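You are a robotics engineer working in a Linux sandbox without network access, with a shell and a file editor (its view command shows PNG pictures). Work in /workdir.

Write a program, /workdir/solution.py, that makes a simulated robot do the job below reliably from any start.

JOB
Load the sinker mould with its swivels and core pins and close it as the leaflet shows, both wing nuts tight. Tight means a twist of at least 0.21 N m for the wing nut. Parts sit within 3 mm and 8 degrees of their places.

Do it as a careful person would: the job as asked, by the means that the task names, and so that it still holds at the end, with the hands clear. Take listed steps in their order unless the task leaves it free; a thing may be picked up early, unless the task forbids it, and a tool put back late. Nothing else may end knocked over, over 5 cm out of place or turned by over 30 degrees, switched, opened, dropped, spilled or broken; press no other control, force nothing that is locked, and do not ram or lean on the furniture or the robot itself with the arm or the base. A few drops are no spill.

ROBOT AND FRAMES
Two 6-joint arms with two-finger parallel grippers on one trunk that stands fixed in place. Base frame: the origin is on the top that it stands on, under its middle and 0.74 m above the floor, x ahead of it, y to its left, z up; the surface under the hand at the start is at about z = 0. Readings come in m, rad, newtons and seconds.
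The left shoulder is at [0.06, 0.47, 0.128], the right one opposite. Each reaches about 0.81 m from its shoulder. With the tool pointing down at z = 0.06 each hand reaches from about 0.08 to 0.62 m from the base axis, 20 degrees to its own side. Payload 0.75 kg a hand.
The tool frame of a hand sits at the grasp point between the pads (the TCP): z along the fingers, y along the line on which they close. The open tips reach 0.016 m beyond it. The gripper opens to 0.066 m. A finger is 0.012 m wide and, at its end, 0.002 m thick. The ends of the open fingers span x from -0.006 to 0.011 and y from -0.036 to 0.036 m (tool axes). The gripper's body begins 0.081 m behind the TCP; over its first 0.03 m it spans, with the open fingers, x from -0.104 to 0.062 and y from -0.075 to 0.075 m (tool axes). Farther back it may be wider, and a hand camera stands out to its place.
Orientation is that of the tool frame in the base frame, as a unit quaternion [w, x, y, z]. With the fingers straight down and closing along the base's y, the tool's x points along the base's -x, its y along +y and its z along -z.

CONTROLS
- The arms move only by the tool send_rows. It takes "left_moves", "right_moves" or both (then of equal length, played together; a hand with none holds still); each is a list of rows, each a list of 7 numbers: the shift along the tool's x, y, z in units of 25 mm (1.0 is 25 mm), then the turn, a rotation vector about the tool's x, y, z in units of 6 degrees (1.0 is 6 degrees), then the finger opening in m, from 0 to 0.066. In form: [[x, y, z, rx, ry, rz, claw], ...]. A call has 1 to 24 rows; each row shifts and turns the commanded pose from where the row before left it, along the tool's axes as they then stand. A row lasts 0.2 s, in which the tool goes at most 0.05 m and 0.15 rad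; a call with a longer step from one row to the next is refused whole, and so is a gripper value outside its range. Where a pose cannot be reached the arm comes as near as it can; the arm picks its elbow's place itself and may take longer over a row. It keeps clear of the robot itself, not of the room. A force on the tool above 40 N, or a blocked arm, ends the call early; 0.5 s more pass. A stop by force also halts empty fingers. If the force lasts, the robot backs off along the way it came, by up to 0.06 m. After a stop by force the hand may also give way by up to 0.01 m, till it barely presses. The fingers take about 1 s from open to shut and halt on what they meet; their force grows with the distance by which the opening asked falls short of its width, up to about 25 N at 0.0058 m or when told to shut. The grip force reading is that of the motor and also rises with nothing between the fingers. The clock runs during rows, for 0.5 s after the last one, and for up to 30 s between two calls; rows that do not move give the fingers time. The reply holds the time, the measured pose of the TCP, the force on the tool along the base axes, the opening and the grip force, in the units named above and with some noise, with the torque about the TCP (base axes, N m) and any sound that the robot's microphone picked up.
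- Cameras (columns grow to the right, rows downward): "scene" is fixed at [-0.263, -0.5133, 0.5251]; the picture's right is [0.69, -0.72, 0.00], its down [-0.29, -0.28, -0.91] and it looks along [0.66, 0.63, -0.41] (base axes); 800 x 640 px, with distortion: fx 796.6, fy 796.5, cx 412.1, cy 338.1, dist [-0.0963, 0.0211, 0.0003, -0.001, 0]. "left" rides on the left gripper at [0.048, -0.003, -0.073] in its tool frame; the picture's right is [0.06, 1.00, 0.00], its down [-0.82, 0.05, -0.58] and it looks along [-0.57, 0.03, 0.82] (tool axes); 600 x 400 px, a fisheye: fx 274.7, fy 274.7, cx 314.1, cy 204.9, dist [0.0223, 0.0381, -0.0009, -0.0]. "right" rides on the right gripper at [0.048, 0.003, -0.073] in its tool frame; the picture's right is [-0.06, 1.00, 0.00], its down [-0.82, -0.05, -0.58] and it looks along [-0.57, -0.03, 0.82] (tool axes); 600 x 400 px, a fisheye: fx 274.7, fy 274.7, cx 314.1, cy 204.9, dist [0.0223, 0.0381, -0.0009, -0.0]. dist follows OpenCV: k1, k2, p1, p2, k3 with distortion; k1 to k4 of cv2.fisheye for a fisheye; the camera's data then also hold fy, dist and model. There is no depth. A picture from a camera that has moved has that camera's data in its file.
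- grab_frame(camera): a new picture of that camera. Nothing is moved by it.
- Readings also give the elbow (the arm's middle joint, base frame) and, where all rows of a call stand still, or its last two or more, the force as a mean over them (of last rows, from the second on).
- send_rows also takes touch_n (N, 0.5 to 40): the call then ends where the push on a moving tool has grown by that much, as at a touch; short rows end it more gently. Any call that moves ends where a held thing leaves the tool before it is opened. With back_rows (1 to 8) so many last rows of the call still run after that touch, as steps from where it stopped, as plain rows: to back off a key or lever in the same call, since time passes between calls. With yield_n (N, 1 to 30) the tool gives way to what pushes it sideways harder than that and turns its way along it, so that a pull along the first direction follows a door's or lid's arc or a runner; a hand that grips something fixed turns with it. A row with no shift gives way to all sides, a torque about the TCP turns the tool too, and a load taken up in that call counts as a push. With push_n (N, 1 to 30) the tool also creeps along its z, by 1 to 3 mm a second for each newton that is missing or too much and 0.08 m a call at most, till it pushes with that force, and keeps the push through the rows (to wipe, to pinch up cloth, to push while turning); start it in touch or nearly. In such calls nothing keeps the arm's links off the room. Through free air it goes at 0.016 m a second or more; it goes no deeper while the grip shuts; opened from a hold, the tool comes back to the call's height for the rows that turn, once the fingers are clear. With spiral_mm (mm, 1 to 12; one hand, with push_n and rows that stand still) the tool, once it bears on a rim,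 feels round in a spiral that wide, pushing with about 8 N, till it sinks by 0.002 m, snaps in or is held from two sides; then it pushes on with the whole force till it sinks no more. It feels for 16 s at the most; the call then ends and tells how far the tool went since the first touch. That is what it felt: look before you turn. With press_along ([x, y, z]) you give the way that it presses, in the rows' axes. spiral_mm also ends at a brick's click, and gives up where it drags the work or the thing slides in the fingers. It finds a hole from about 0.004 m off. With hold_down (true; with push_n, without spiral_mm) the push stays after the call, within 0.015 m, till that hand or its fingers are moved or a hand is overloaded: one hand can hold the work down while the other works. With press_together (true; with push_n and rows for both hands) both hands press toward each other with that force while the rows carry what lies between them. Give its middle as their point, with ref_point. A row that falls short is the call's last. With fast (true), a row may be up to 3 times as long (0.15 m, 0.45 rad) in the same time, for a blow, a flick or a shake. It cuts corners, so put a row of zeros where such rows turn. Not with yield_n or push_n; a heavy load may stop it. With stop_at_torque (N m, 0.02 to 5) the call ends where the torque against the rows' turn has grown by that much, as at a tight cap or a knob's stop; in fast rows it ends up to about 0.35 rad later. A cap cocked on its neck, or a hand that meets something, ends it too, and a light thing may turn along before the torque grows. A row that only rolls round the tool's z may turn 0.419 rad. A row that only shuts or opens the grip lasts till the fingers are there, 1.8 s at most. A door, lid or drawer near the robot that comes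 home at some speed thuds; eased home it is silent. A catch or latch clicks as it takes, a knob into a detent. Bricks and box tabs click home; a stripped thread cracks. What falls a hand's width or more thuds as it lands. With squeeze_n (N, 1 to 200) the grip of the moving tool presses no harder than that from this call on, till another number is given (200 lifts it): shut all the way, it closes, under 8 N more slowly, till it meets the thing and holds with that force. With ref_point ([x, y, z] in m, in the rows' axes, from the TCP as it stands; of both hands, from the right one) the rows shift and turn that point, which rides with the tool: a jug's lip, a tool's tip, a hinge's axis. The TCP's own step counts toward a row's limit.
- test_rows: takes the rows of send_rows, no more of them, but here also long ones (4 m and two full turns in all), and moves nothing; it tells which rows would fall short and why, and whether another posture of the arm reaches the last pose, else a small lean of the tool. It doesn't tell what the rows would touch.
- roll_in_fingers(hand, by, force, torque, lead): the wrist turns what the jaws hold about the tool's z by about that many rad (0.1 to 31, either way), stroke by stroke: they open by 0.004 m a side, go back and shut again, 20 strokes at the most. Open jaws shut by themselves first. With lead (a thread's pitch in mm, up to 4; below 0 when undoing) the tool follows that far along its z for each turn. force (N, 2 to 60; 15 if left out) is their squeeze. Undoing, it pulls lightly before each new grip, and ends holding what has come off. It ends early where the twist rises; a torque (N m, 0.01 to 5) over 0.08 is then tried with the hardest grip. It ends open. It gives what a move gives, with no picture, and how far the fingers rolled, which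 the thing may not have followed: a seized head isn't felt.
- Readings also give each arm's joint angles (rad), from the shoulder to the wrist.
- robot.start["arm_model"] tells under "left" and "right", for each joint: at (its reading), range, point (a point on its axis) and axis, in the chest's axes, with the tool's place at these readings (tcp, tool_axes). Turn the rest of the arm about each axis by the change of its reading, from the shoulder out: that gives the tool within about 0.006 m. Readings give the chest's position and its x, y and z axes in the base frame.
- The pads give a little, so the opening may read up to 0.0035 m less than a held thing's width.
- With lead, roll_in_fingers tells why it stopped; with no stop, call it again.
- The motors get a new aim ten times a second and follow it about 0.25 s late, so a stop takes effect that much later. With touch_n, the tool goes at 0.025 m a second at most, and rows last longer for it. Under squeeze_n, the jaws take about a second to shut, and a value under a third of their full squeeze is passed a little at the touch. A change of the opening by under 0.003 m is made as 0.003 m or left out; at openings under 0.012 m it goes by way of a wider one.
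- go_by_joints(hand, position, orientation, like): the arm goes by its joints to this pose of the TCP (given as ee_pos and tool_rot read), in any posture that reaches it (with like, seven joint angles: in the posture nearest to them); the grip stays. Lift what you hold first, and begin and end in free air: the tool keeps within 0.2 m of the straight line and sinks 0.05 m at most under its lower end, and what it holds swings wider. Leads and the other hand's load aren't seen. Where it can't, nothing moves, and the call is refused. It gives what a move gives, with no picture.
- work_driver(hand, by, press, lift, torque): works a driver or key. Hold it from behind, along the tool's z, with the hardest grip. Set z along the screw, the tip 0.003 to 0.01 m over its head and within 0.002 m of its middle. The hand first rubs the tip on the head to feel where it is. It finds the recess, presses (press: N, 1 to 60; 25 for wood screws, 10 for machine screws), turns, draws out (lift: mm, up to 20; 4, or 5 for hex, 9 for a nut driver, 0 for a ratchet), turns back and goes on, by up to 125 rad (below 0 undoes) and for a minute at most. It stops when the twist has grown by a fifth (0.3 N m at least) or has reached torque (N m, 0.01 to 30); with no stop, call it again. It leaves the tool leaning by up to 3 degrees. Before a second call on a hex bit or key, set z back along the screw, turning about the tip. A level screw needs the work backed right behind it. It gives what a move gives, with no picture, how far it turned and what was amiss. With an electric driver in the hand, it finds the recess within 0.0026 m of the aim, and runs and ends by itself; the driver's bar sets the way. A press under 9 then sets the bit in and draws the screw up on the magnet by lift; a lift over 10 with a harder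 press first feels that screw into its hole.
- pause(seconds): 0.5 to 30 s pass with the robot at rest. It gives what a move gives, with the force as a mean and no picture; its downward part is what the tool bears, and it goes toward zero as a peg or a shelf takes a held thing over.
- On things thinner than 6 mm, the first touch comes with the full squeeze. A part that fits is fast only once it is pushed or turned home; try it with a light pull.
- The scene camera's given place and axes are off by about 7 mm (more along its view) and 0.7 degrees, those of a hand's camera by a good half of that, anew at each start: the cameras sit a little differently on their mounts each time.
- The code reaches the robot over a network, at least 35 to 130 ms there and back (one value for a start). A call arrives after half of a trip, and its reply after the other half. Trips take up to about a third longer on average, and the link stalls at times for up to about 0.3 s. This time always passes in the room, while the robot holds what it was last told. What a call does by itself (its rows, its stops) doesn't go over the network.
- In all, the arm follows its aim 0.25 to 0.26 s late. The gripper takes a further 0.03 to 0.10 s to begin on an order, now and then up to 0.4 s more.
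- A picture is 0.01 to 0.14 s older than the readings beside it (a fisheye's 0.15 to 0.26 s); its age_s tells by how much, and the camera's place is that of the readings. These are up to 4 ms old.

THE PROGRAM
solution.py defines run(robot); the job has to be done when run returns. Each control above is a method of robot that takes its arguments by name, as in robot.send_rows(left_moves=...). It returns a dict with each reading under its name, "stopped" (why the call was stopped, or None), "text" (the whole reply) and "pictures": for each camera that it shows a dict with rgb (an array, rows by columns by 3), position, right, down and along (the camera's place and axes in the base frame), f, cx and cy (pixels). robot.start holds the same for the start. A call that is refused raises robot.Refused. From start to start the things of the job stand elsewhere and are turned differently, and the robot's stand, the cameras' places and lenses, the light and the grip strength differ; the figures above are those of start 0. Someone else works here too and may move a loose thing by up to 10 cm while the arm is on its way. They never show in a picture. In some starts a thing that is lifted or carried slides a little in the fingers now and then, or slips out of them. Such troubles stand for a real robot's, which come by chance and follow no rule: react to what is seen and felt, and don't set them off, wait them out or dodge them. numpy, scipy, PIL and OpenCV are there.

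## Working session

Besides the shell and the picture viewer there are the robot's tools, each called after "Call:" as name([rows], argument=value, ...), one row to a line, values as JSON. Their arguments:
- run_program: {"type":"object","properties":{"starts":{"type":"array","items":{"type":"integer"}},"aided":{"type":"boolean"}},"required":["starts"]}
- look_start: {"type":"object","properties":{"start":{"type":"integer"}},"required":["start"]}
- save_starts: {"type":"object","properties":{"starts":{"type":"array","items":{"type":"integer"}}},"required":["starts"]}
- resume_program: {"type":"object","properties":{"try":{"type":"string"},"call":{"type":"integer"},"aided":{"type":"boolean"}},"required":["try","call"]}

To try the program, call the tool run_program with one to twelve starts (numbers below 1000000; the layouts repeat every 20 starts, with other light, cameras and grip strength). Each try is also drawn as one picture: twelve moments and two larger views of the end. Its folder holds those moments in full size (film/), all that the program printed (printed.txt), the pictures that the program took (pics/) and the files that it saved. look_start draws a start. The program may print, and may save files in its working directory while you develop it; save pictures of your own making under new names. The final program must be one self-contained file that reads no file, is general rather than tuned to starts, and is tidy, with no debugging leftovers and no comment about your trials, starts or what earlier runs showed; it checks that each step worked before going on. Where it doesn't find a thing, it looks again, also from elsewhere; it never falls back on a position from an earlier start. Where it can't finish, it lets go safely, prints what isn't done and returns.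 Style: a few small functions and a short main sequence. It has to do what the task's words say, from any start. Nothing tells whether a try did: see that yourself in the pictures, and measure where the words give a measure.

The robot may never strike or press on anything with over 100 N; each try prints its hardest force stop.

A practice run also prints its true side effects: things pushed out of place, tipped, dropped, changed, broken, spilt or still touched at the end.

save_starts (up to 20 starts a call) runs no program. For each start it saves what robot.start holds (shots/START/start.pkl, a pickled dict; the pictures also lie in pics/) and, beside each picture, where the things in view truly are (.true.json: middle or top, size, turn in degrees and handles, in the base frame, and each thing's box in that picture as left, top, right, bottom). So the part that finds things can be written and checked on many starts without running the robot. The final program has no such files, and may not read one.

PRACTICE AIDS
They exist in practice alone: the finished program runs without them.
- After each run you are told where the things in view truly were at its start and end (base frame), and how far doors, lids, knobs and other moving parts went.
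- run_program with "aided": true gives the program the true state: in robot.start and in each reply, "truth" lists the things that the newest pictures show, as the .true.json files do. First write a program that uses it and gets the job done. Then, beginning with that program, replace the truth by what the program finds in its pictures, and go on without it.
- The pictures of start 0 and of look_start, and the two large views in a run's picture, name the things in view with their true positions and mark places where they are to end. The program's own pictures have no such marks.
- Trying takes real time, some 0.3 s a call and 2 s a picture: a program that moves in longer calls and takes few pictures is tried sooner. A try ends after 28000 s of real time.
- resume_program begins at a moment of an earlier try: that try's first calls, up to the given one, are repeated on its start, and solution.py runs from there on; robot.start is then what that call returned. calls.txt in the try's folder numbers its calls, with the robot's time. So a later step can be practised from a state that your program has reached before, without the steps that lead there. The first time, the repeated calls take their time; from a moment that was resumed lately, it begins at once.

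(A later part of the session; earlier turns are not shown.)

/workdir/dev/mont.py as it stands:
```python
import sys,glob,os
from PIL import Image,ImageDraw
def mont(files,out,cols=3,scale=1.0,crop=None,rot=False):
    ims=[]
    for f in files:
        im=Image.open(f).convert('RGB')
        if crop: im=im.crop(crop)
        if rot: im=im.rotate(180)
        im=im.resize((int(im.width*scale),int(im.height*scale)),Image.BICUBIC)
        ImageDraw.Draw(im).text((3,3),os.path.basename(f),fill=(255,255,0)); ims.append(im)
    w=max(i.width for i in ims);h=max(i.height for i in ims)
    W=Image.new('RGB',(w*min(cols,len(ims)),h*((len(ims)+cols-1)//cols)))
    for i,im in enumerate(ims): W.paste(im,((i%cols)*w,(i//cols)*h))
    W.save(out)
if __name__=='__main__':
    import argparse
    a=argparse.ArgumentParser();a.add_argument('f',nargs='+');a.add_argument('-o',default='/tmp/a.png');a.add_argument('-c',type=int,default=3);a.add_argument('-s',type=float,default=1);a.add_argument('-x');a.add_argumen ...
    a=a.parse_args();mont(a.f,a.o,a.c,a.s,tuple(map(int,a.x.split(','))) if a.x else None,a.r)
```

Call:
run_program(starts=[0,2,6,7,13,8])

```text
start 0: the program ran to its end; ended at 642 s after 566 calls; force stops 0; side effects: none; picture: runs/020_start0/film.png
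truly, at the start (base frame, m): locating dowel middle [0.445, 0.44, 0.035], turned -90.0 degrees; locating dowel middle [0.445, 0.4, 0.035], turned -90.0 degrees; barrel swivel middle [0.275, 0.365, 0.03], turned -90.0 degrees; barrel swivel middle [0.275, 0.32, 0.03], turned -90.0 degrees; barrel swivel middle [0.275, 0.275, 0.03], turned -90.0 degrees; core pin middle [0.289, -0.055, 0.031], turned -90.0 degrees; core pin middle [0.289, -0.1, 0.031], turned -90.0 degrees; core pin middle [0.289, -0.145, 0.031], turned -90.0 degrees; upper mould half middle [0.37, 0.365, 0.047], turned -90.0 degrees; sprue plate middle [0.455, -0.145, 0.03], turned -90.0 degrees; spacer collar middle [0.416, -0.062, 0.023], turned 28.0 degrees; spacer collar middle [0.468, 0.18, 0.023], turned -33.0 degrees; wing nut middle [0.4, -0.227, 0.023], turned -109.0 degrees; wing nut middle [0.351, -0.23, 0.023], turned 161.0 degrees; lower mould half middle [0.393, 0.11, 0.049], turned -90.0 degrees; mould project board middle [0.36, 0.11, 0.017], turned -90.0 degrees
truly, at the end (base frame, m): locating dowel middle [0.427, 0.208, 0.038], turned -122.0 degrees; barrel swivel middle [0.371, 0.18, 0.037], turned 89.0 degrees; barrel swivel middle [0.371, 0.152, 0.037], turned -90.0 degrees; barrel swivel middle [0.373, 0.124, 0.038], turned -89.0 degrees; core pin middle [0.395, 0.096, 0.036], turned -90.0 degrees; core pin middle [0.394, 0.068, 0.036], turned -90.0 degrees; core pin middle [0.394, 0.04, 0.036], turned -90.0 degrees; upper mould half middle [0.41, 0.11, 0.063], turned -90.0 degrees; sprue plate middle [0.455, -0.145, 0.03], turned -90.0 degrees; spacer collar middle [0.416, -0.062, 0.023], turned 28.0 degrees; spacer collar middle [0.468, 0.18, 0.023], turned -33.0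 degrees; wing nut middle [0.4, -0.227, 0.023], turned -109.0 degrees; wing nut middle [0.351, -0.23, 0.023], turned 161.0 degrees; lower mould half middle [0.393, 0.11, 0.049], turned -90.0 degrees; blue fishing t-shirt middle [0.405, -0.409, 0.035], its own corners (two of the hem, then the upper outer ends) [[0.41, -0.328, 0.002], [0.428, -0.404, 0.001], [0.307, -0.425, 0.001], [0.478, -0.348, 0.003]], the middle of its top edge [0.353, -0.501, 0.002], 17% lying open; mould project board middle [0.36, 0.11, 0.017], turned -90.0 degrees
0 the dowel does not go in
2 the left hand does not get to its place
6 the left hand does not get to its place
9 the sprue plate cannot be reached
calls 566 time 780 cpu 34

start 2: the program ran to its end; ended at 570 s after 460 calls; force stops 0; side effects: none; picture: runs/020_start2/film.png
truly, at the start (base frame, m): locating dowel middle [0.445, 0.34, 0.035], turned -90.0 degrees; locating dowel middle [0.445, 0.3, 0.035], turned -90.0 degrees; barrel swivel middle [0.275, 0.265, 0.03], turned -90.0 degrees; barrel swivel middle [0.275, 0.22, 0.03], turned -90.0 degrees; barrel swivel middle [0.275, 0.175, 0.03], turned -90.0 degrees; core pin middle [0.289, -0.155, 0.031], turned -90.0 degrees; core pin middle [0.289, -0.2, 0.031], turned -90.0 degrees; core pin middle [0.289, -0.245, 0.031], turned -90.0 degrees; upper mould half middle [0.37, 0.265, 0.047], turned -90.0 degrees; sprue plate middle [0.455, -0.245, 0.03], turned -90.0 degrees; spacer collar middle [0.472, 0.055, 0.023], turned -69.0 degrees; spacer collar middle [0.502, 0.021, 0.023], turned -114.0 degrees; wing nut middle [0.356, -0.386, 0.009], turned -165.0 degrees; wing nut middle [0.416, -0.266, 0.023], turned -88.0 degrees; lower mould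 half middle [0.393, 0.01, 0.049], turned -90.0 degrees; mould project board middle [0.36, 0.01, 0.017], turned -90.0 degrees
truly, at the end (base frame, m): locating dowel middle [0.427, -0.088, 0.038], turned -169.0 degrees; barrel swivel middle [0.371, 0.08, 0.037], turned 90.0 degrees; barrel swivel middle [0.371, 0.053, 0.037], turned -90.0 degrees; barrel swivel middle [0.372, 0.023, 0.037], turned -90.0 degrees; core pin middle [0.395, -0.003, 0.036], turned -90.0 degrees; core pin middle [0.395, -0.032, 0.036], turned -90.0 degrees; core pin middle [0.396, -0.06, 0.036], turned -90.0 degrees; upper mould half middle [0.413, 0.009, 0.093], turned -91.0 degrees; sprue plate middle [0.455, -0.245, 0.03], turned -90.0 degrees; spacer collar middle [0.472, 0.055, 0.023], turned -69.0 degrees; spacer collar middle [0.502, 0.021, 0.023], turned -114.0 degrees; wing nut middle [0.356, -0.386, 0.009], turned -165.0 degrees; wing nut middle [0.416, -0.266, 0.023], turned -88.0 degrees; blue fishing t-shirt middle [0.405, -0.509, 0.035], its own corners (two of the hem, then the upper outer ends) [[0.41, -0.428, 0.002], [0.428, -0.504, 0.001], [0.307, -0.525, 0.001], [0.478, -0.448, 0.003]], the middle of its top edge [0.352, -0.601, 0.002], 17% lying open; lower mould half middle [0.393, 0.01, 0.049], turned -90.0 degrees; mould leaflet middle [0.625, 0.01, 0.133], turned -90.0 degrees
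9 the sprue plate cannot be reached
calls 460 time 661 cpu 38

start 6: the program ran to its end; ended at 631 s after 512 calls; force stops 0; side effects: none; picture: runs/020_start6/film.png
truly, at the start (base frame, m): locating dowel middle [0.445, 0.34, 0.035], turned -90.0 degrees; locating dowel middle [0.445, 0.3, 0.035], turned -90.0 degrees; barrel swivel middle [0.275, 0.265, 0.03], turned -90.0 degrees; barrel swivel middle [0.275, 0.22, 0.03], turned -90.0 degrees; barrel swivel middle [0.275, 0.175, 0.03], turned -90.0 degrees; core pin middle [0.289, -0.155, 0.031], turned -90.0 degrees; core pin middle [0.289, -0.2, 0.031], turned -90.0 degrees; core pin middle [0.289, -0.245, 0.031], turned -90.0 degrees; upper mould half middle [0.37, 0.265, 0.047], turned -90.0 degrees; sprue plate middle [0.455, -0.245, 0.03], turned -90.0 degrees; spacer collar middle [0.316, 0.001, 0.023], turned 21.0 degrees; spacer collar middle [0.506, 0.036, 0.023], turned 89.0 degrees; wing nut middle [0.425, -0.385, 0.01], turned 44.0 degrees; wing nut middle [0.325, -0.296, 0.023], turned 148.0 degrees; lower mould half middle [0.393, 0.01, 0.049], turned -90.0 degrees; mould project board middle [0.36, 0.01, 0.017], turned -90.0 degrees
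truly, at the end (base frame, m): locating dowel middle [0.466, 0.104, 0.022], turned -94.0 degrees; locating dowel middle [0.423, -0.13, 0.022], turned 175.0 degrees; barrel swivel middle [0.371, 0.08, 0.037], turned 91.0 degrees; barrel swivel middle [0.372, 0.052, 0.037], turned -90.0 degrees; barrel swivel middle [0.372, 0.024, 0.037], turned -90.0 degrees; core pin middle [0.396, -0.004, 0.036], turned -90.0 degrees; core pin middle [0.394, -0.032, 0.036], turned -90.0 degrees; core pin middle [0.396, -0.06, 0.036], turned -90.0 degrees; upper mould half middle [0.411, 0.01, 0.059], turned -90.0 degrees; sprue plate middle [0.402, 0.011, 0.056], turned 90.0 degrees; spacer collar middle [0.316, 0.001, 0.023], turned 21.0 degrees; spacer collar middle [0.506, 0.036, 0.023], turned 89.0 degrees; wing nut middle [0.424, -0.385, 0.01], turned 43.0 degrees; wing nut middle [0.325, -0.296, 0.023], turned 148.0 degrees; lower mould half middle [0.393, 0.01, 0.049], turned -90.0 degrees; mould project board middle [0.36, 0.01, 0.017], turned -90.0 degrees
calls 512 time 760 cpu 38

start 7: the program ran to its end; ended at 647 s after 543 calls; force stops 0; side effects: none; picture: runs/020_start7/film.png
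truly, at the start (base frame, m): locating dowel middle [0.445, 0.34, 0.035], turned -90.0 degrees; locating dowel middle [0.445, 0.3, 0.035], turned -90.0 degrees; barrel swivel middle [0.275, 0.265, 0.03], turned -90.0 degrees; barrel swivel middle [0.275, 0.22, 0.03], turned -90.0 degrees; barrel swivel middle [0.275, 0.175, 0.03], turned -90.0 degrees; core pin middle [0.289, -0.155, 0.031], turned -90.0 degrees; core pin middle [0.289, -0.2, 0.031], turned -90.0 degrees; core pin middle [0.289, -0.245, 0.031], turned -90.0 degrees; upper mould half middle [0.37, 0.265, 0.047], turned -90.0 degrees; sprue plate middle [0.455, -0.245, 0.03], turned -90.0 degrees; spacer collar middle [0.325, -0.095, 0.023], turned -178.0 degrees; spacer collar middle [0.495, -0.182, 0.023], turned 104.0 degrees; wing nut middle [0.556, -0.347, 0.006], turned 24.0 degrees; wing nut middle [0.402, -0.273, 0.023], turned 132.0 degrees; lower mould half middle [0.393, 0.01, 0.049], turned -90.0 degrees; mould project board middle [0.36, 0.01, 0.017], turned -90.0 degrees
truly, at the end (base frame, m): locating dowel middle [0.427, 0.108, 0.038], turned -47.0 degrees; barrel swivel middle [0.372, 0.08, 0.037], turned 89.0 degrees; barrel swivel middle [0.372, 0.051, 0.037], turned -90.0 degrees; barrel swivel middle [0.371, 0.023, 0.037], turned 90.0 degrees; core pin middle [0.289, -0.155, 0.031], turned -90.0 degrees; core pin middle [0.395, -0.037, 0.04], turned -101.0 degrees; core pin middle [0.396, -0.06, 0.036], turned -90.0 degrees; upper mould half middle [0.41, 0.01, 0.062], turned -90.0 degrees; sprue plate middle [0.455, -0.245, 0.03], turned -90.0 degrees; spacer collar middle [0.325, -0.095, 0.023], turned -178.0 degrees; spacer collar middle [0.495, -0.182, 0.023], turned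 104.0 degrees; wing nut middle [0.556, -0.347, 0.006], turned 24.0 degrees; wing nut middle [0.402, -0.273, 0.023], turned 132.0 degrees; lower mould half middle [0.393, 0.01, 0.049], turned -90.0 degrees; blue fishing t-shirt middle [0.405, -0.509, 0.035], its own corners (two of the hem, then the upper outer ends) [[0.41, -0.428, 0.002], [0.428, -0.504, 0.001], [0.307, -0.525, 0.001], [0.478, -0.448, 0.003]], the middle of its top edge [0.352, -0.601, 0.002], 17% lying open; mould project board middle [0.36, 0.01, 0.017], turned -90.0 degrees
5 the core pin is not in the fingers
6 the right hand does not get to its place
9 the sprue plate cannot be reached
calls 543 time 757 cpu 38

start 13: the program ran to its end; ended at 367 s after 311 calls; force stops 0; side effects: none; picture: runs/020_start13/film.png
truly, at the start (base frame, m): locating dowel middle [0.445, 0.24, 0.035], turned -90.0 degrees; locating dowel middle [0.445, 0.2, 0.035], turned -90.0 degrees; barrel swivel middle [0.275, 0.165, 0.03], turned -90.0 degrees; barrel swivel middle [0.275, 0.12, 0.03], turned -90.0 degrees; barrel swivel middle [0.275, 0.075, 0.03], turned -90.0 degrees; core pin middle [0.289, -0.255, 0.031], turned -90.0 degrees; core pin middle [0.289, -0.3, 0.031], turned -90.0 degrees; core pin middle [0.289, -0.345, 0.031], turned -90.0 degrees; upper mould half middle [0.37, 0.165, 0.047], turned -90.0 degrees; sprue plate middle [0.455, -0.345, 0.03], turned -90.0 degrees; spacer collar middle [0.469, -0.208, 0.023], turned -155.0 degrees; spacer collar middle [0.382, -0.24, 0.023], turned -78.0 degrees; wing nut middle [0.36, -0.406, 0.023], turned -4.0 degrees; wing nut middle [0.312, -0.397, 0.023], turned 101.0 degrees; lower mould half middle [0.393,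 -0.09, 0.049], turned -90.0 degrees; mould project board middle [0.36, -0.09, 0.017], turned -90.0 degrees
truly, at the end (base frame, m): locating dowel middle [0.419, 0.006, 0.052], turned -60.0 degrees; locating dowel middle [0.427, -0.188, 0.038], turned -168.0 degrees; barrel swivel middle [0.275, 0.165, 0.03], turned -90.0 degrees; barrel swivel middle [0.372, -0.047, 0.037], turned 90.0 degrees; barrel swivel middle [0.373, -0.076, 0.037], turned -90.0 degrees; core pin middle [0.289, -0.255, 0.031], turned -90.0 degrees; core pin middle [0.289, -0.3, 0.031], turned -90.0 degrees; core pin middle [0.289, -0.345, 0.031], turned -90.0 degrees; upper mould half middle [0.37, 0.165, 0.047], turned -90.0 degrees; sprue plate middle [0.455, -0.345, 0.03], turned -90.0 degrees; spacer collar middle [0.469, -0.208, 0.023], turned -155.0 degrees; spacer collar middle [0.382, -0.24, 0.023], turned -78.0 degrees; wing nut middle [0.36, -0.406, 0.023], turned -4.0 degrees; wing nut middle [0.312, -0.397, 0.023], turned 101.0 degrees; lower mould half middle [0.393, -0.09, 0.049], turned -90.0 degrees; mould project board middle [0.36, -0.09, 0.017], turned -90.0 degrees
1 the left hand does not get to its place
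3 a place is out of the left arm's reach
                   ~~~~~~~~~^^^^^^^^^^^^^^^^^^^^^^
  File "solution.py", line 1209, in g
    r=f(*a,**k); after(r,*a,**k); return r
  File "solution.py", line 859, in glide
    raise Trouble(f"a place is out of the {self.side} arm's reach")
<run_path>.Trouble: a place is out of the left arm's reach

calls 311 time 483 cpu 23

start 8: the program ran to its end; ended at 687 s after 594 calls; force stops 0; side effects: none; picture: runs/020_start8/film.png
truly, at the start (base frame, m): locating dowel middle [0.445, 0.34, 0.035], turned -90.0 degrees; locating dowel middle [0.445, 0.3, 0.035], turned -90.0 degrees; barrel swivel middle [0.275, 0.265, 0.03], turned -90.0 degrees; barrel swivel middle [0.275, 0.22, 0.03], turned -90.0 degrees; barrel swivel middle [0.275, 0.175, 0.03], turned -90.0 degrees; core pin middle [0.289, -0.155, 0.031], turned -90.0 degrees; core pin middle [0.289, -0.2, 0.031], turned -90.0 degrees; core pin middle [0.289, -0.245, 0.031], turned -90.0 degrees; upper mould half middle [0.37, 0.265, 0.047], turned -90.0 degrees; sprue plate middle [0.455, -0.245, 0.03], turned -90.0 degrees; spacer collar middle [0.388, -0.13, 0.023], turned 66.0 degrees; spacer collar middle [0.363, -0.19, 0.023], turned 50.0 degrees; wing nut middle [0.5, -0.346, 0.023], turned 111.0 degrees; wing nut middle [0.348, -0.367, 0.023], turned -11.0 degrees; lower mould half middle [0.393, 0.01, 0.049], turned -90.0 degrees; mould project board middle [0.36, 0.01, 0.017], turned -90.0 degrees
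truly, at the end (base frame, m): locating dowel middle [0.428, 0.108, 0.038], turned -79.0 degrees; locating dowel middle [0.427, -0.088, 0.038], turned -173.0 degrees; barrel swivel middle [0.373, 0.079, 0.037], turned 89.0 degrees; barrel swivel middle [0.372, 0.052, 0.037], turned -90.0 degrees; barrel swivel middle [0.373, 0.024, 0.037], turned -91.0 degrees; core pin middle [0.394, -0.004, 0.036], turned -90.0 degrees; core pin middle [0.394, -0.032, 0.036], turned -91.0 degrees; core pin middle [0.396, -0.06, 0.036], turned -90.0 degrees; upper mould half middle [0.411, 0.01, 0.059], turned -90.0 degrees; sprue plate middle [0.402, 0.009, 0.056], turned -90.0 degrees; spacer collar middle [0.388, -0.13, 0.023], turned 66.0 degrees; spacer collar middle [0.363, -0.19, 0.023], turned 50.0 degrees; wing nut middle [0.5, -0.346, 0.023], turned 111.0 degrees; wing nut middle [0.348, -0.367, 0.023], turned -12.0 degrees; lower mould half middle [0.393, 0.01, 0.049], turned -90.0 degrees; mould project board middle [0.36, 0.01, 0.017], turned -90.0 degrees
calls 594 time 836 cpu 38
```

```bash
cd /workdir && grep -H -E "DONE|TROUBLE|STOPPED|SOUND" runs/020_*/log.txt | sed 's/runs.020_start//; s/.log.txt//' | cut -c1-150; echo; awk '/=== plan dowel/{f=1} /=== plan swivel/{f=0} f' runs/020_start6/log.txt | grep -v "look\|lower" | cut -c1-140 | tail -52
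```

```text
0: 223 TROUBLE 0 the dowel does not go in
0: 263 DONE 1 dowel [-0.66 0.84 0.84 | -0.4 -1.1 -0.0]
0: 305 TROUBLE 2 the left hand does not get to its place
0: 341 DONE 3 swivel [-1.30 -0.44 0.76 | -0.6 -2.4 0.0]
0: 373 DONE 4 swivel [-1.43 0.33 0.56 | 0.3 -0.5 0.5]
0: 428 DONE 5 core pin [-1.47 0.01 -1.03 | -0.0 -1.1 0.1]
0: 476 TROUBLE 6 the left hand does not get to its place
0: 519 DONE 7 core pin [-1.69 -0.26 -1.05 | -0.0 0.7 0.6]
0: 562 DONE 8 upper half [-0.09 -0.45 2.13 | -0.7 0.2 0.1]
0: 562 TROUBLE 9 the sprue plate cannot be reached
13: 136 DONE 0 dowel [-0.24 0.84 0.85 | 1.7 1.4 -0.0]
13: 226 TROUBLE 1 the left hand does not get to its place
13: 263 DONE 2 swivel [0.53 0.11 0.84 | 0.5 -1.5 -0.4]
13: 309 TROUBLE 3 a place is out of the left arm's reach
2: 124 DONE 0 dowel [-0.81 0.27 1.21 | 0.8 1.2 0.0]
2: 178 DONE 1 dowel [-2.11 0.59 2.03 | -0.2 1.2 0.0]
2: 211 DONE 2 swivel [-0.30 -0.69 0.70 | -0.9 -0.5 -0.8]
2: 243 DONE 3 swivel [-0.83 0.49 1.04 | -0.0 -2.1 0.5]
2: 275 DONE 4 swivel [-0.94 -0.28 0.72 | -0.3 -0.9 -0.7]
2: 321 DONE 5 core pin [-1.53 0.03 -1.01 | 0.0 -1.7 0.2]
2: 368 DONE 6 core pin [-1.06 -0.09 -0.91 | 0.0 -1.4 0.2]
2: 403 DONE 7 core pin [2.17 0.02 -0.82 | -0.0 -0.5 0.8]
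2: 456 DONE 8 upper half [0.74 -0.64 32.97 | 0.9 3.5 -0.9]
2: 456 TROUBLE 9 the sprue plate cannot be reached
6: 136 DONE 0 dowel [-0.61 -0.40 1.03 | 0.9 -0.0 -0.0]
6: 212 DONE 1 dowel [-1.05 0.62 0.38 | -0.2 -1.2 -0.0]
6: 243 DONE 2 swivel [-0.12 0.09 0.95 | -0.7 -1.3 0.0]
6: 286 DONE 3 swivel [-0.16 -0.15 0.79 | -0.6 -2.1 -0.2]
6: 320 DONE 4 swivel [-0.23 0.06 0.82 | -1.2 0.4 0.8]
6: 353 DONE 5 core pin [-0.24 -0.06 -1.08 | 0.0 -0.7 -0.0]
6: 384 DONE 6 core pin [-2.32 -0.11 -1.20 | 0.0 -1.8 -0.2]
6: 432 DONE 7 core pin [1.23 0.22 -0.96 | -0.0 -0.5 -0.3]
6: 474 DONE 8 upper half [0.25 -0.27 -0.09 | -0.3 -0.8 0.1]
6: 512 DONE 9 sprue plate [0.12 0.42 0.52 | 0.3 -1.6 0.3]
7: 104 DONE 0 dowel [-0.90 0.31 1.93 | 2.9 1.8 -0.0]
7: 141 DONE 1 dowel [-1.64 0.01 1.09 | 0.3 1.0 0.0]
7: 190 DONE 2 swivel [-0.30 -0.51 0.64 | -1.2 0.4 -0.9]
7: 247 DONE 3 swivel [-0.18 -0.38 0.91 | -0.6 -0.1 -1.1]
7: 338 DONE 4 swivel [-0.33 0.47 0.73 | -1.0 -0.5 -2.0]
7: 356 TROUBLE 5 the core pin is not in the fingers
7: 430 TROUBLE 6 the right hand does not get to its place
7: 469 DONE 7 core pin [1.77 -0.38 -0.77 | -0.0 -0.2 0.3]
7: 539 DONE 8 upper half [0.33 -0.64 1.65 | -1.9 -0.8 -0.1]
7: 539 TROUBLE 9 the sprue plate cannot be reached
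8: 175 DONE 0 dowel [-0.76 0.56 0.76 | -0.2 0.4 0.0]
8: 227 DONE 1 dowel [-1.12 0.90 3.87 | 0.7 0.5 -0.0]
8: 270 DONE 2 swivel [0.39 0.25 0.71 | 0.2 -2.3 -0.5]
8: 300 DONE 3 swivel [0.14 0.34 0.66 | -0.0 -1.7 -0.1]
8: 348 DONE 4 swivel [1.53 -0.25 1.05 | 0.4 -1.7 0.4]
8: 395 DONE 5 core pin [-2.75 0.00 -0.69 | 0.0 -3.5 -0.4]
8: 444 DONE 6 core pin [-2.36 0.27 -1.31 | 0.0 -1.6 -0.6]
8: 499 DONE 7 core pin [0.99 -0.43 -0.68 | 0.0 0.1 0.2]
8: 540 DONE 8 upper half [0.52 -0.19 -0.57 | -0.5 -0.8 -0.4]
8: 594 DONE 9 sprue plate [0.20 -0.56 0.49 | 0.2 -1.9 0.0]

 133     glide z 82.7 miss [-0.98 -0.02  0.13] rot [-0.1  0.2  0. ] Fz -5.3 
 135     glide z 110.6 miss [-0.37  1.28  1.37] rot [ 0.3 -0.1  0.1] Fz 0.0 
 136   scan [-0.00 -0.00 -6.00 | 0.0 0.0 0.0]
 136   refit part 0.30 d [-0.61 -0.40 0.23 | 0.9 -0.0 -0.0] at [66.39 -98.40 38.73 | 0.9 -0.2 15.0]
 136 DONE 0 dowel [-0.61 -0.40 1.03 | 0.9 -0.0 -0.0]
 136 === plan dowel 0.12 left tilt 5 q [-0.3  0.4  0.1 -0.   1.2 -0.1]
 136 === plan dowel 0.12 left tilt 5 q [-0.3  0.4  0.1 -0.   1.2 -0.1]
 139     grip (17.0,) -> 17.8 force 0.1
 140   scan [-1.00 -0.00 0.00 | 0.0 0.0 0.0]
 140   refit part 0.39 d [-0.13 0.03 0.09 | 0.7 0.5 0.0] at [83.87 330.03 34.59 | 0.6 0.5 -15.0]
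 141     glide z 77.6 miss [-1.91  0.66  0.83] rot [-0.1 -0.   0.1] Fz 2.8 
 142     glide z 60.6 miss [-0.66  0.33  1.2 ] rot [-0.1 -0.2  0. ] Fz 2.8 
 143   refit part 0.45 d [0.17 0.08 -0.00 | 0.3 -0.5 -0.0] at [84.04 330.11 34.59 | 1.0 0.1 -15.0]
 147     sink z 46.6 miss [-1.11  0.3   0.2 ] rot [-0.4  0.6 -0. ] Fz 2.4 True
 150     sink z 42.9 miss [-0.02 -0.02 -0.22] rot [-0.4  0.5 -0. ] Fz 2.5 True
 151     grip (0,) -> 6.9 force 25.9
 152     glide z 72.1 miss [-0.81  0.76 -0.48] rot [ 0.1 -0.1 -0.1] Fz -5.1 
 153   scan [0.00 -0.00 -1.00 | -0.0 4.1 -0.0]
 153   refit part 0.57 d [-0.06 -0.04 0.07 | 1.8 1.6 0.0] at [83.00 331.10 64.68 | 0.0 6.0 -15.0]
 153   = dest [67.  98.  37.7] True tilt 1 q [-0.8  0.6 -0.4  0.   1.3 -0.3]
 155   scan [-1.00 -0.00 2.00 | -0.0 -0.0 -0.0]
 155   refit part 0.52 d [-0.09 0.02 -0.02 | 1.0 0.2 -0.0] at [69.20 100.21 78.88 | -1.1 -0.2 -30.0]
 156     glide z 69.8 miss [-0.89  1.03  0.49] rot [-0.2  0.2 -0.1] Fz 2.7 
 157   scan [0.00 -0.00 1.00 | 0.0 4.1 -0.0]
 157   refit part 0.62 d [-0.19 -0.07 -0.11 | 0.7 -0.7 -0.1] at [65.93 98.83 60.84 | -0.0 3.6 -29.9]
 160     sink z 52.8 miss [-1.36  1.   -0.74] rot [1.3 3.8 0.1] Fz -0.5 True
 161     glide z 71.2 miss [-0.13  2.23 -0.2 ] rot [ 0.1  0.2 -0.1] Fz -0.8 
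 166     sink z 52.8 miss [0.24 0.23 3.38] rot [-0.5 -0.5  0.1] Fz 0.9 False
 171     sink z 45.3 miss [-0.36  0.5   2.77] rot [-0.9 -0.6  0. ] Fz 5.3 False
 172     glide z 70.7 miss [-0.3   1.17 -1.32] rot [-0.1 -0.1  0.3] Fz -2.7 
 173   scan [-2.00 -0.00 2.00 | -0.0 -4.0 0.0]
 173   refit part 0.75 d [0.44 0.05 0.22 | -1.1 -0.5 -0.0] at [68.85 97.83 58.14 | -0.3 -5.0 -29.8]
 176     sink z 52.8 miss [-0.39 -0.02 -0.85] rot [-1.4 -4.7 -0.3] Fz 0.4 True
 179     sink z 45.3 miss [ 0.65 -1.32  4.77] rot [-1.6 -5.1 -0. ] Fz 2.3 False
 180     glide z 72.9 miss [-0.37  1.13  1.  ] rot [ 0.  -0.6  0.2] Fz -1.1 
 181   scan [0.00 -0.00 -0.00 | -0.0 -3.8 0.0]
 181   refit part 0.62 d [0.02 -0.12 0.05 | -0.8 0.6 -0.0] at [67.30 99.12 62.20 | 0.1 -3.9 -29.9]
 185     sink z 52.8 miss [ 0.12  1.24 -1.45] rot [-1.1 -3.5 -0.1] Fz 1.9 True
 186     glide z 73.5 miss [-0.06  0.91  0.91] rot [ 0.  -0.4  0.1] Fz -1.0 
 190     sink z 52.8 miss [ 0.01  0.95 -0.38] rot [-0.2 -0.4  0. ] Fz 0.9 True
 191     glide z 73.5 miss [0.64 0.61 1.21] rot [ 0.  -0.4  0.1] Fz -2.2 
 192     sink z 52.8 miss [ 2.11 -0.86 11.12] rot [-0.4 -0.6  0.1] Fz 2.6 False
 193     glide z 73.5 miss [0.92 0.06 2.09] rot [-0.2 -0.3  0.2] Fz 1.1 
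 197     sink z 52.8 miss [ 0.01  0.74 -0.08] rot [-0.2 -0.4  0.1] Fz 1.7 True
 206     sink z 45.3 miss [-0.22  0.43  0.83] rot [-0.3 -0.7  0. ] Fz 4.9 False
 207     sink z 38.7 miss [ 1.27 -1.    7.22] rot [-0.6 -0.9 -0.1] Fz 10.0 False
 208     grip (15.0,) -> 14.8 force 0.2
 209     glide z 82.4 miss [0.52 0.52 0.7 ] rot [-0.1 -0.2  0.1] Fz -4.4 
 211     glide z 113.2 miss [-0.18  0.57 -0.46] rot [-0.3  0.   0.2] Fz -2.9 
 212   scan [-1.00 1.00 -6.00 | 0.0 0.0 0.0]
 212   refit part 0.21 d [-0.05 -0.38 -0.42 | -0.2 -1.2 -0.0] at [65.95 98.62 38.08 | 0.1 -1.2 -30.0]
 212 DONE 1 dowel [-1.05 0.62 0.38 | -0.2 -1.2 -0.0]
```

```bash
cd /workdir/runs/020_start6 && ls o01* o02* | head -30 | tr '\n' ' '; python3 ../../dev/mont.py o0153.jpg o0155.jpg o0157.jpg o0173.jpg o0181.jpg o0210.jpg o0212.jpg o0134.jpg o0136.jpg -x 470,150,830,480 -c 3 -s 1.4; awk '/=== plan dowel/{f=1} /=== plan swivel/{f=0} f' log.txt | grep -v "look\|lower" | cut -c1-140 | sed -n 26,52p
```

```text
o0100.jpg o0102.jpg o0104.jpg o0115.jpg o0134.jpg o0136.jpg o0140.jpg o0143.jpg o0153.jpg o0155.jpg o0157.jpg o0173.jpg o0181.jpg o0210.jpg o0212.jpg o0215.jpg o0218.jpg o0228.jpg o0230.jpg o0232.jpg o0241.jpg o0243.jpg o0246.jpg o0249.jpg o0259.jpg o0261.jpg o0263.jpg o0284.jpg o0286.jpg o0289.jpg   70     glide z 52.5 miss [-0.39  0.85 -1.94] rot [ 0.1  0.  -0. ] Fz -3.9 
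  72     sink z 32.9 miss [ 0.47 -1.32  7.45] rot [-0.4 -0.2 -0. ] Fz -0.4 False
  73     glide z 52.5 miss [ 0.55 -1.15  0.63] rot [-0.4 -0.2 -0. ] Fz -1.9 
  78     sink z 32.9 miss [-0.16  0.14 -1.05] rot [-0.5 -0.2  0. ] Fz 0.8 True
  78     sink z 31.7 miss [-0.16  0.14  0.15] rot [-0.5 -0.2  0. ] Fz 0.8 True
  78     sink z 32.4 miss [-0.16  0.14 -0.55] rot [-0.5 -0.2  0. ] Fz 0.8 True
  79     grip (15.0,) -> 14.8 force 0.1
  80     glide z 66.3 miss [0.42 0.33 0.71] rot [-0.1 -0.1 -0. ] Fz -3.1 
  82     glide z 96.3 miss [ 0.28  0.48 -0.09] rot [ 0.1 -0.3  0.1] Fz -3.6 
  83   scan [0.00 1.00 0.00 | 0.0 0.0 0.0]
  83   refit part 0.67 d [-0.19 0.63 0.48 | 1.6 0.1 -0.0] at [-115.19 -48.37 31.78 | 1.3 1.2 -75.0]
  83 === plan dowel 0.24 right tilt 2 q [ 1.2  0.5 -0.1  0.   1.2  0.1]
  83 === plan dowel 0.24 right tilt 2 q [ 1.2  0.5 -0.1  0.   1.2  0.1]
  86     grip (17.0,) -> 16.9 force 0.1
  87   refit part 0.69 d [-0.23 0.53 0.11 | -0.3 -1.3 -0.0] at [-115.42 -47.84 31.90 | 0.6 -1.7 60.0]
  88     glide z 74.9 miss [-0.18 -1.87  0.42] rot [-0.2  0.2  0. ] Fz 1.8 
  89     glide z 57.9 miss [-0.52 -0.4   1.79] rot [0.  0.1 0.1] Fz 3.3 
  90   scan [-0.00 -1.00 0.00 | 0.0 0.0 0.0]
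  90   refit part 0.65 d [0.16 0.24 0.60 | -0.0 -0.6 -0.0] at [-115.26 -48.60 32.50 | 0.2 -2.2 60.0]
  95     sink z 44.5 miss [-0.21  0.28 -0.41] rot [-0.1  0.7 -0. ] Fz 1.9 True
  97     sink z 40.8 miss [-0.16  0.29 -0.42] rot [ 0.   0.6 -0. ] Fz 3.5 True
  98     grip (0,) -> 6.9 force 25.8
  99     glide z 70.1 miss [ 0.05 -1.07 -1.07] rot [-0.1  0.  -0.1] Fz -5.7 
 100   refit part 0.32 d [-0.24 0.09 -0.19 | 0.3 -1.2 -0.0] at [-115.04 -49.03 61.08 | 0.5 -3.5 59.9]
 100   = dest [ 67.  -98.   37.7] True tilt 2 q [ 0.8  0.7 -0.5  0.   1.4  0.5]
 102   scan [-2.00 -0.00 2.00 | -0.0 4.1 -0.0]
 102   refit part 0.60 d [0.02 -0.15 0.09 | -0.2 2.1 0.0] at [69.28 -95.01 86.70 | 0.3 4.9 15.7]
```

View /tmp/a.png

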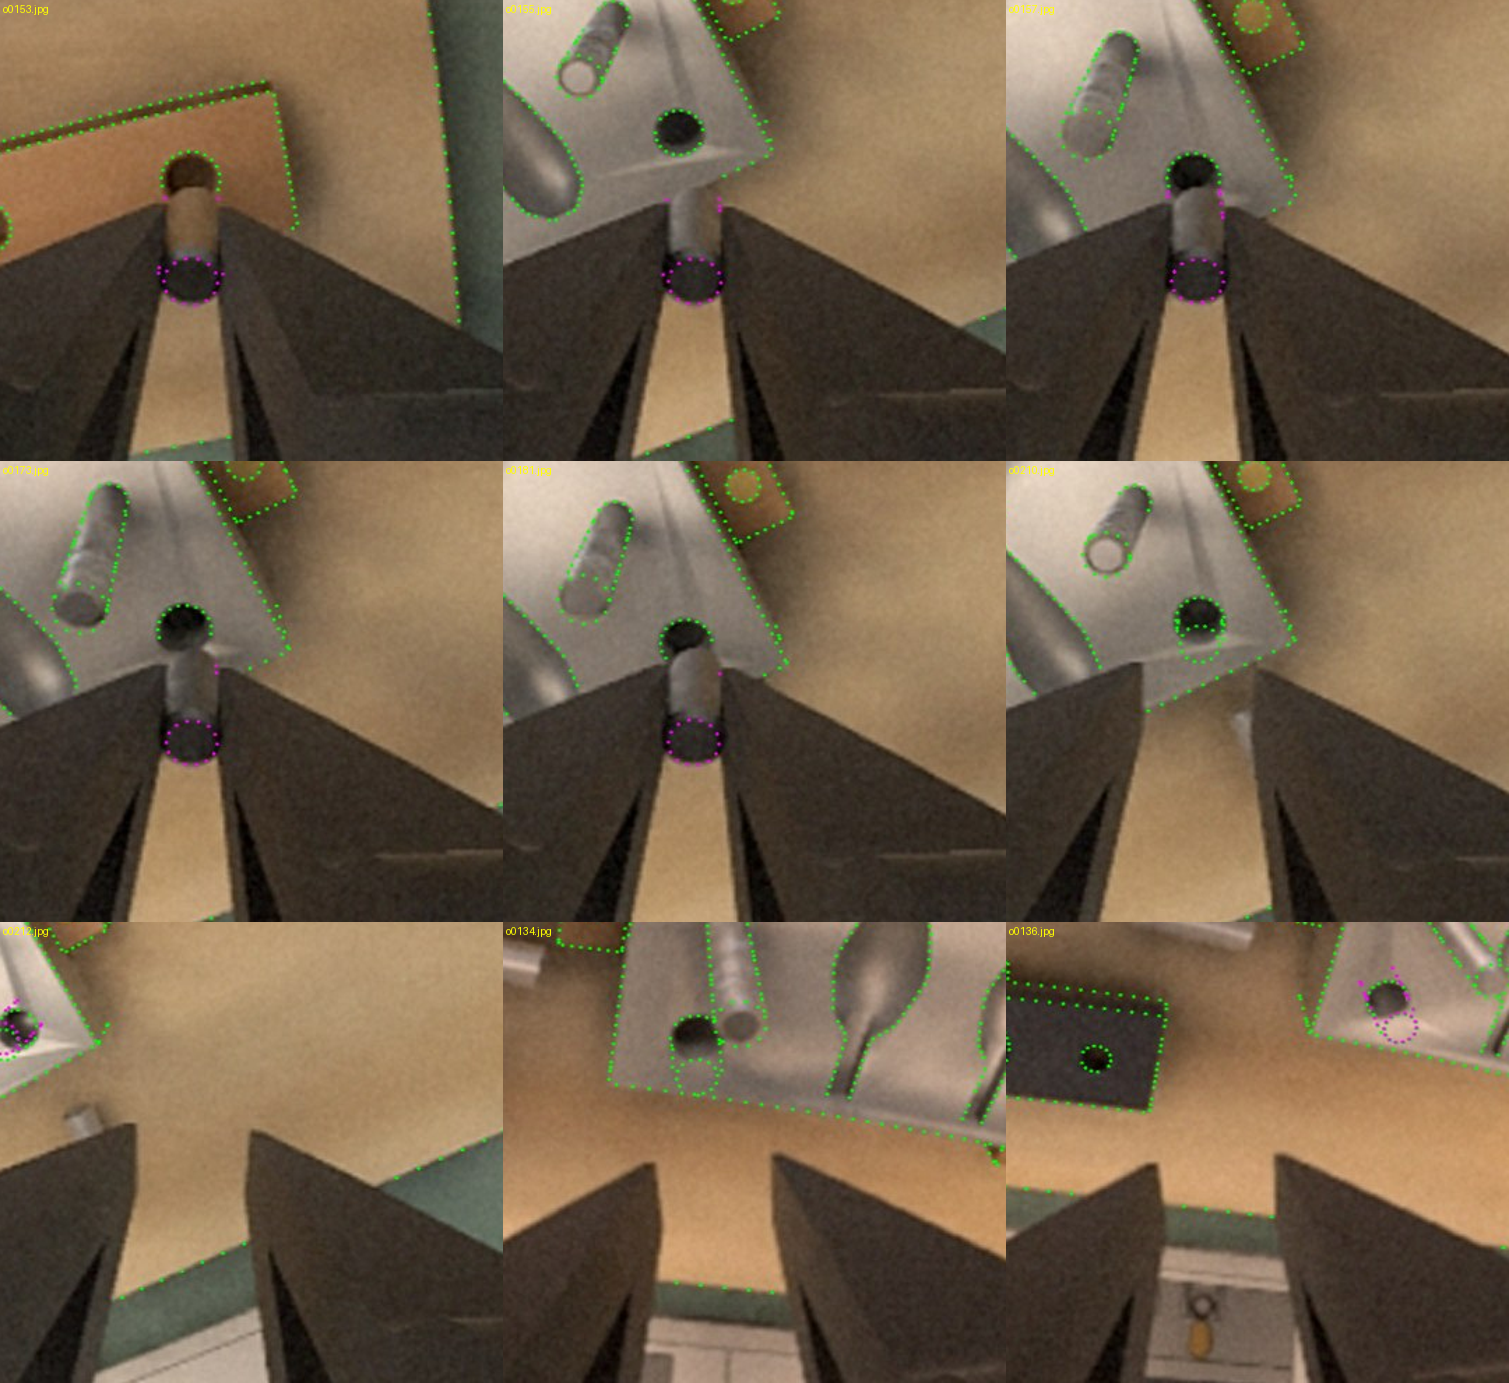

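```bash
cd /workdir/runs/020_start8 && head -c 700 ../../shots/1/pics/000_left.true.json; echo; awk '/=== plan core/{f=1} /=== plan upper/{f=0} f' log.txt | grep -v "lower" | cut -c1-125 | head -42; ls o03[5-9]*
```

```text
{"time_s": 0.0, "things": [{"name": "locating dowel", "centre": [0.445, 0.34, 0.035], "size": [0.008, 0.008, 0.027], "yaw": -90.0, "tilt": 0, "foot_top_z": [0.021, 0.048], "box": [476, 193, 488, 206]}, {"name": "locating dowel", "centre": [0.445, 0.3, 0.035], "size": [0.008, 0.008, 0.027], "yaw": -90.0, "tilt": 0, "foot_top_z": [0.021, 0.048]}, {"name": "barrel swivel", "centre": [0.275, 0.265, 0.03], "size": [0.011, 0.041, 0.009], "yaw": -90.0, "tilt": 0, "foot_top_z": [0.025, 0.035], "box": [449, 29, 476, 73]}, {"name": "barrel swivel", "centre": [0.275, 0.22, 0.03], "size": [0.011, 0.041, 0.009], "yaw": -90.0, "tilt": 0, "foot_top_z": [0.025, 0.035], "box": [411, 21, 436, 65]}, {"name": "
 348 === plan core pin 0.33 right tilt 0 q [1.  0.2 0.4 0.  1.  1. ]
 348 === plan core pin 0.33 right tilt 0 q [1.  0.2 0.4 0.  1.  1. ]
 352     grip (21.0,) -> 20.5 force 0.1
 353 look right share 0.80 tip [ -92.9  -125.04   85.03] open 20.5 F [1.2 1.1 2.7]
 353   refit part 0.59 d [-0.38 -0.41 -0.31 | -0.0 -2.4 0.4] at [-98.58 -165.41 30.99 | -0.0 -2.4 0.4]
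 354     glide z 66.1 miss [-2.21  1.    0.95] rot [ 0.1  0.4 -0. ] Fz -0.4 
 355     glide z 49.1 miss [-2.26  0.66  0.77] rot [-0.   0.4  0.1] Fz 3.1 
 356 look right share 0.62 tip [ -98.46 -164.68   49.78] open 20.5 F [-0.4  2.2  3.1]
 356   refit part 0.66 d [-0.06 0.07 -0.02 | 0.0 -1.7 -0.8] at [-98.65 -165.33 30.96 | 0.0 -4.1 -0.4]
 361     sink z 35.1 miss [ 0.49 -0.72 -0.63] rot [ 0.1  1.8 -0.4] Fz 3.2 True
 363     sink z 31.4 miss [ 1.   -0.44 -0.33] rot [ 0.2  1.8 -0.3] Fz 4.0 True
 364     grip (0,) -> 10.6 force 32.9
 365     glide z 61.1 miss [-0.58 -1.19 -1.71] rot [-0.1 -0.1  0. ] Fz -5.1 
 366 look right share 0.73 tip [ -96.55 -166.18   58.84] open 10.6 F [-1.2 -0.3 -5.1]
 366   scan [-1.00 0.00 1.00 | 0.0 5.2 -0.0]
 366   refit part 0.66 d [-0.02 -0.04 -0.61 | -0.0 -0.7 0.0] at [-98.43 -166.21 58.63 | -0.1 0.3 -0.3]
 366   = dest [  8.8 -14.   37.5] True tilt 11 q [ 1.   0.7 -0.4  0.1  1.1  0.9]
 368 look right share 0.72 tip [  7.55 -15.33  71.64] open 10.6 F [ -9.1 -11.   -0.9]
 368   refit part 0.61 d [0.09 -0.01 -0.48 | -0.0 0.3 -0.1] at [5.55 -15.42 71.88 | 10.3 -0.1 0.2]
 369     glide z 49.7 miss [-1.07  0.39  1.61] rot [-0.1  0.1  0.3] Fz 3.6 
 370 look right share 0.67 tip [ 10.63 -12.18  52.  ] open 10.6 F [0.  0.2 3.6]
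 370   refit part 0.60 d [0.16 -0.04 -0.38 | 0.0 0.2 0.1] at [8.45 -12.37 52.61 | 10.1 0.1 -0.0]
 374     sink z 41.5 miss [-0.46 -0.74 -0.79] rot [-0.2  0.2 -0. ] Fz 1.8 True
 375     glide z 49.9 miss [1.14 1.43 1.38] rot [ 0.3 -0.1  0.1] Fz -3.1 
 376     sink z 41.5 miss [1.6  2.21 9.65] rot [ 0.8 -0.3 -0. ] Fz -0.6 False
 377     glide z 49.9 miss [ 0.35 -0.95 -0.71] rot [-0.  -0.1  0.1] Fz -1.8 
 379     sink z 41.5 miss [1.62 1.35 8.94] rot [ 0.6 -0.5  0.1] Fz 0.6 False
 380     glide z 49.9 miss [ 0.78  0.17 -0.23] rot [ 0.1 -0.2  0.1] Fz -1.6 
 385     sink z 41.5 miss [0.9  0.16 0.43] rot [ 0.8 -0.6 -0.1] Fz 0.8 True
 390     sink z 37.8 miss [-1.2  -0.4   0.43] rot [ 0.7 -0.5  0.2] Fz 0.8 True
 390     sink z 38.5 miss [-1.2  -0.4  -0.27] rot [ 0.7 -0.5  0.2] Fz 0.8 True
 391     grip (19.0,) -> 18.6 force 0.1
 392     glide z 62.4 miss [-0.97 -0.82 -0.26] rot [0.1 0.1 0.2] Fz -4.9 
 393 look right share 0.73 tip [  8.   -15.73  61.33] open 18.6 F [ 0.  -0.8 -4.9]
 394     glide z 84.1 miss [ 0.26 -0.37  1.05] rot [-0.2 -0.2 -0. ] Fz 0.5 
 395 look right share 0.76 tip [  5.91 -62.42  85.41] open 18.6 F [ 7.7 10.8  0.5]
 395   scan [-3.00 0.00 -0.00 | 0.0 0.0 0.0]
 395   refit part 0.68 d [0.25 0.00 -1.94 | 0.0 -3.5 -0.4] at [6.05 -14.00 36.81 | 10.0 -3.5 -0.1]
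 395 DONE 5 core pin [-2.75 0.00 -0.69 | 0.0 -3.5 -0.4]
 395 === plan core pin 0.09 right tilt 0 q [0.9 0.1 0.5 0.  0.9 0.9]
 395 === plan core pin 0.09 right tilt 0 q [0.9 0.1 0.5 0.  0.9 0.9]
 397     grip (21.0,) -> 21.6 force 0.1
o0353.jpg
o0356.jpg
o0366.jpg
o0368.jpg
o0370.jpg
o0393.jpg
o0395.jpg
o0398.jpg
```

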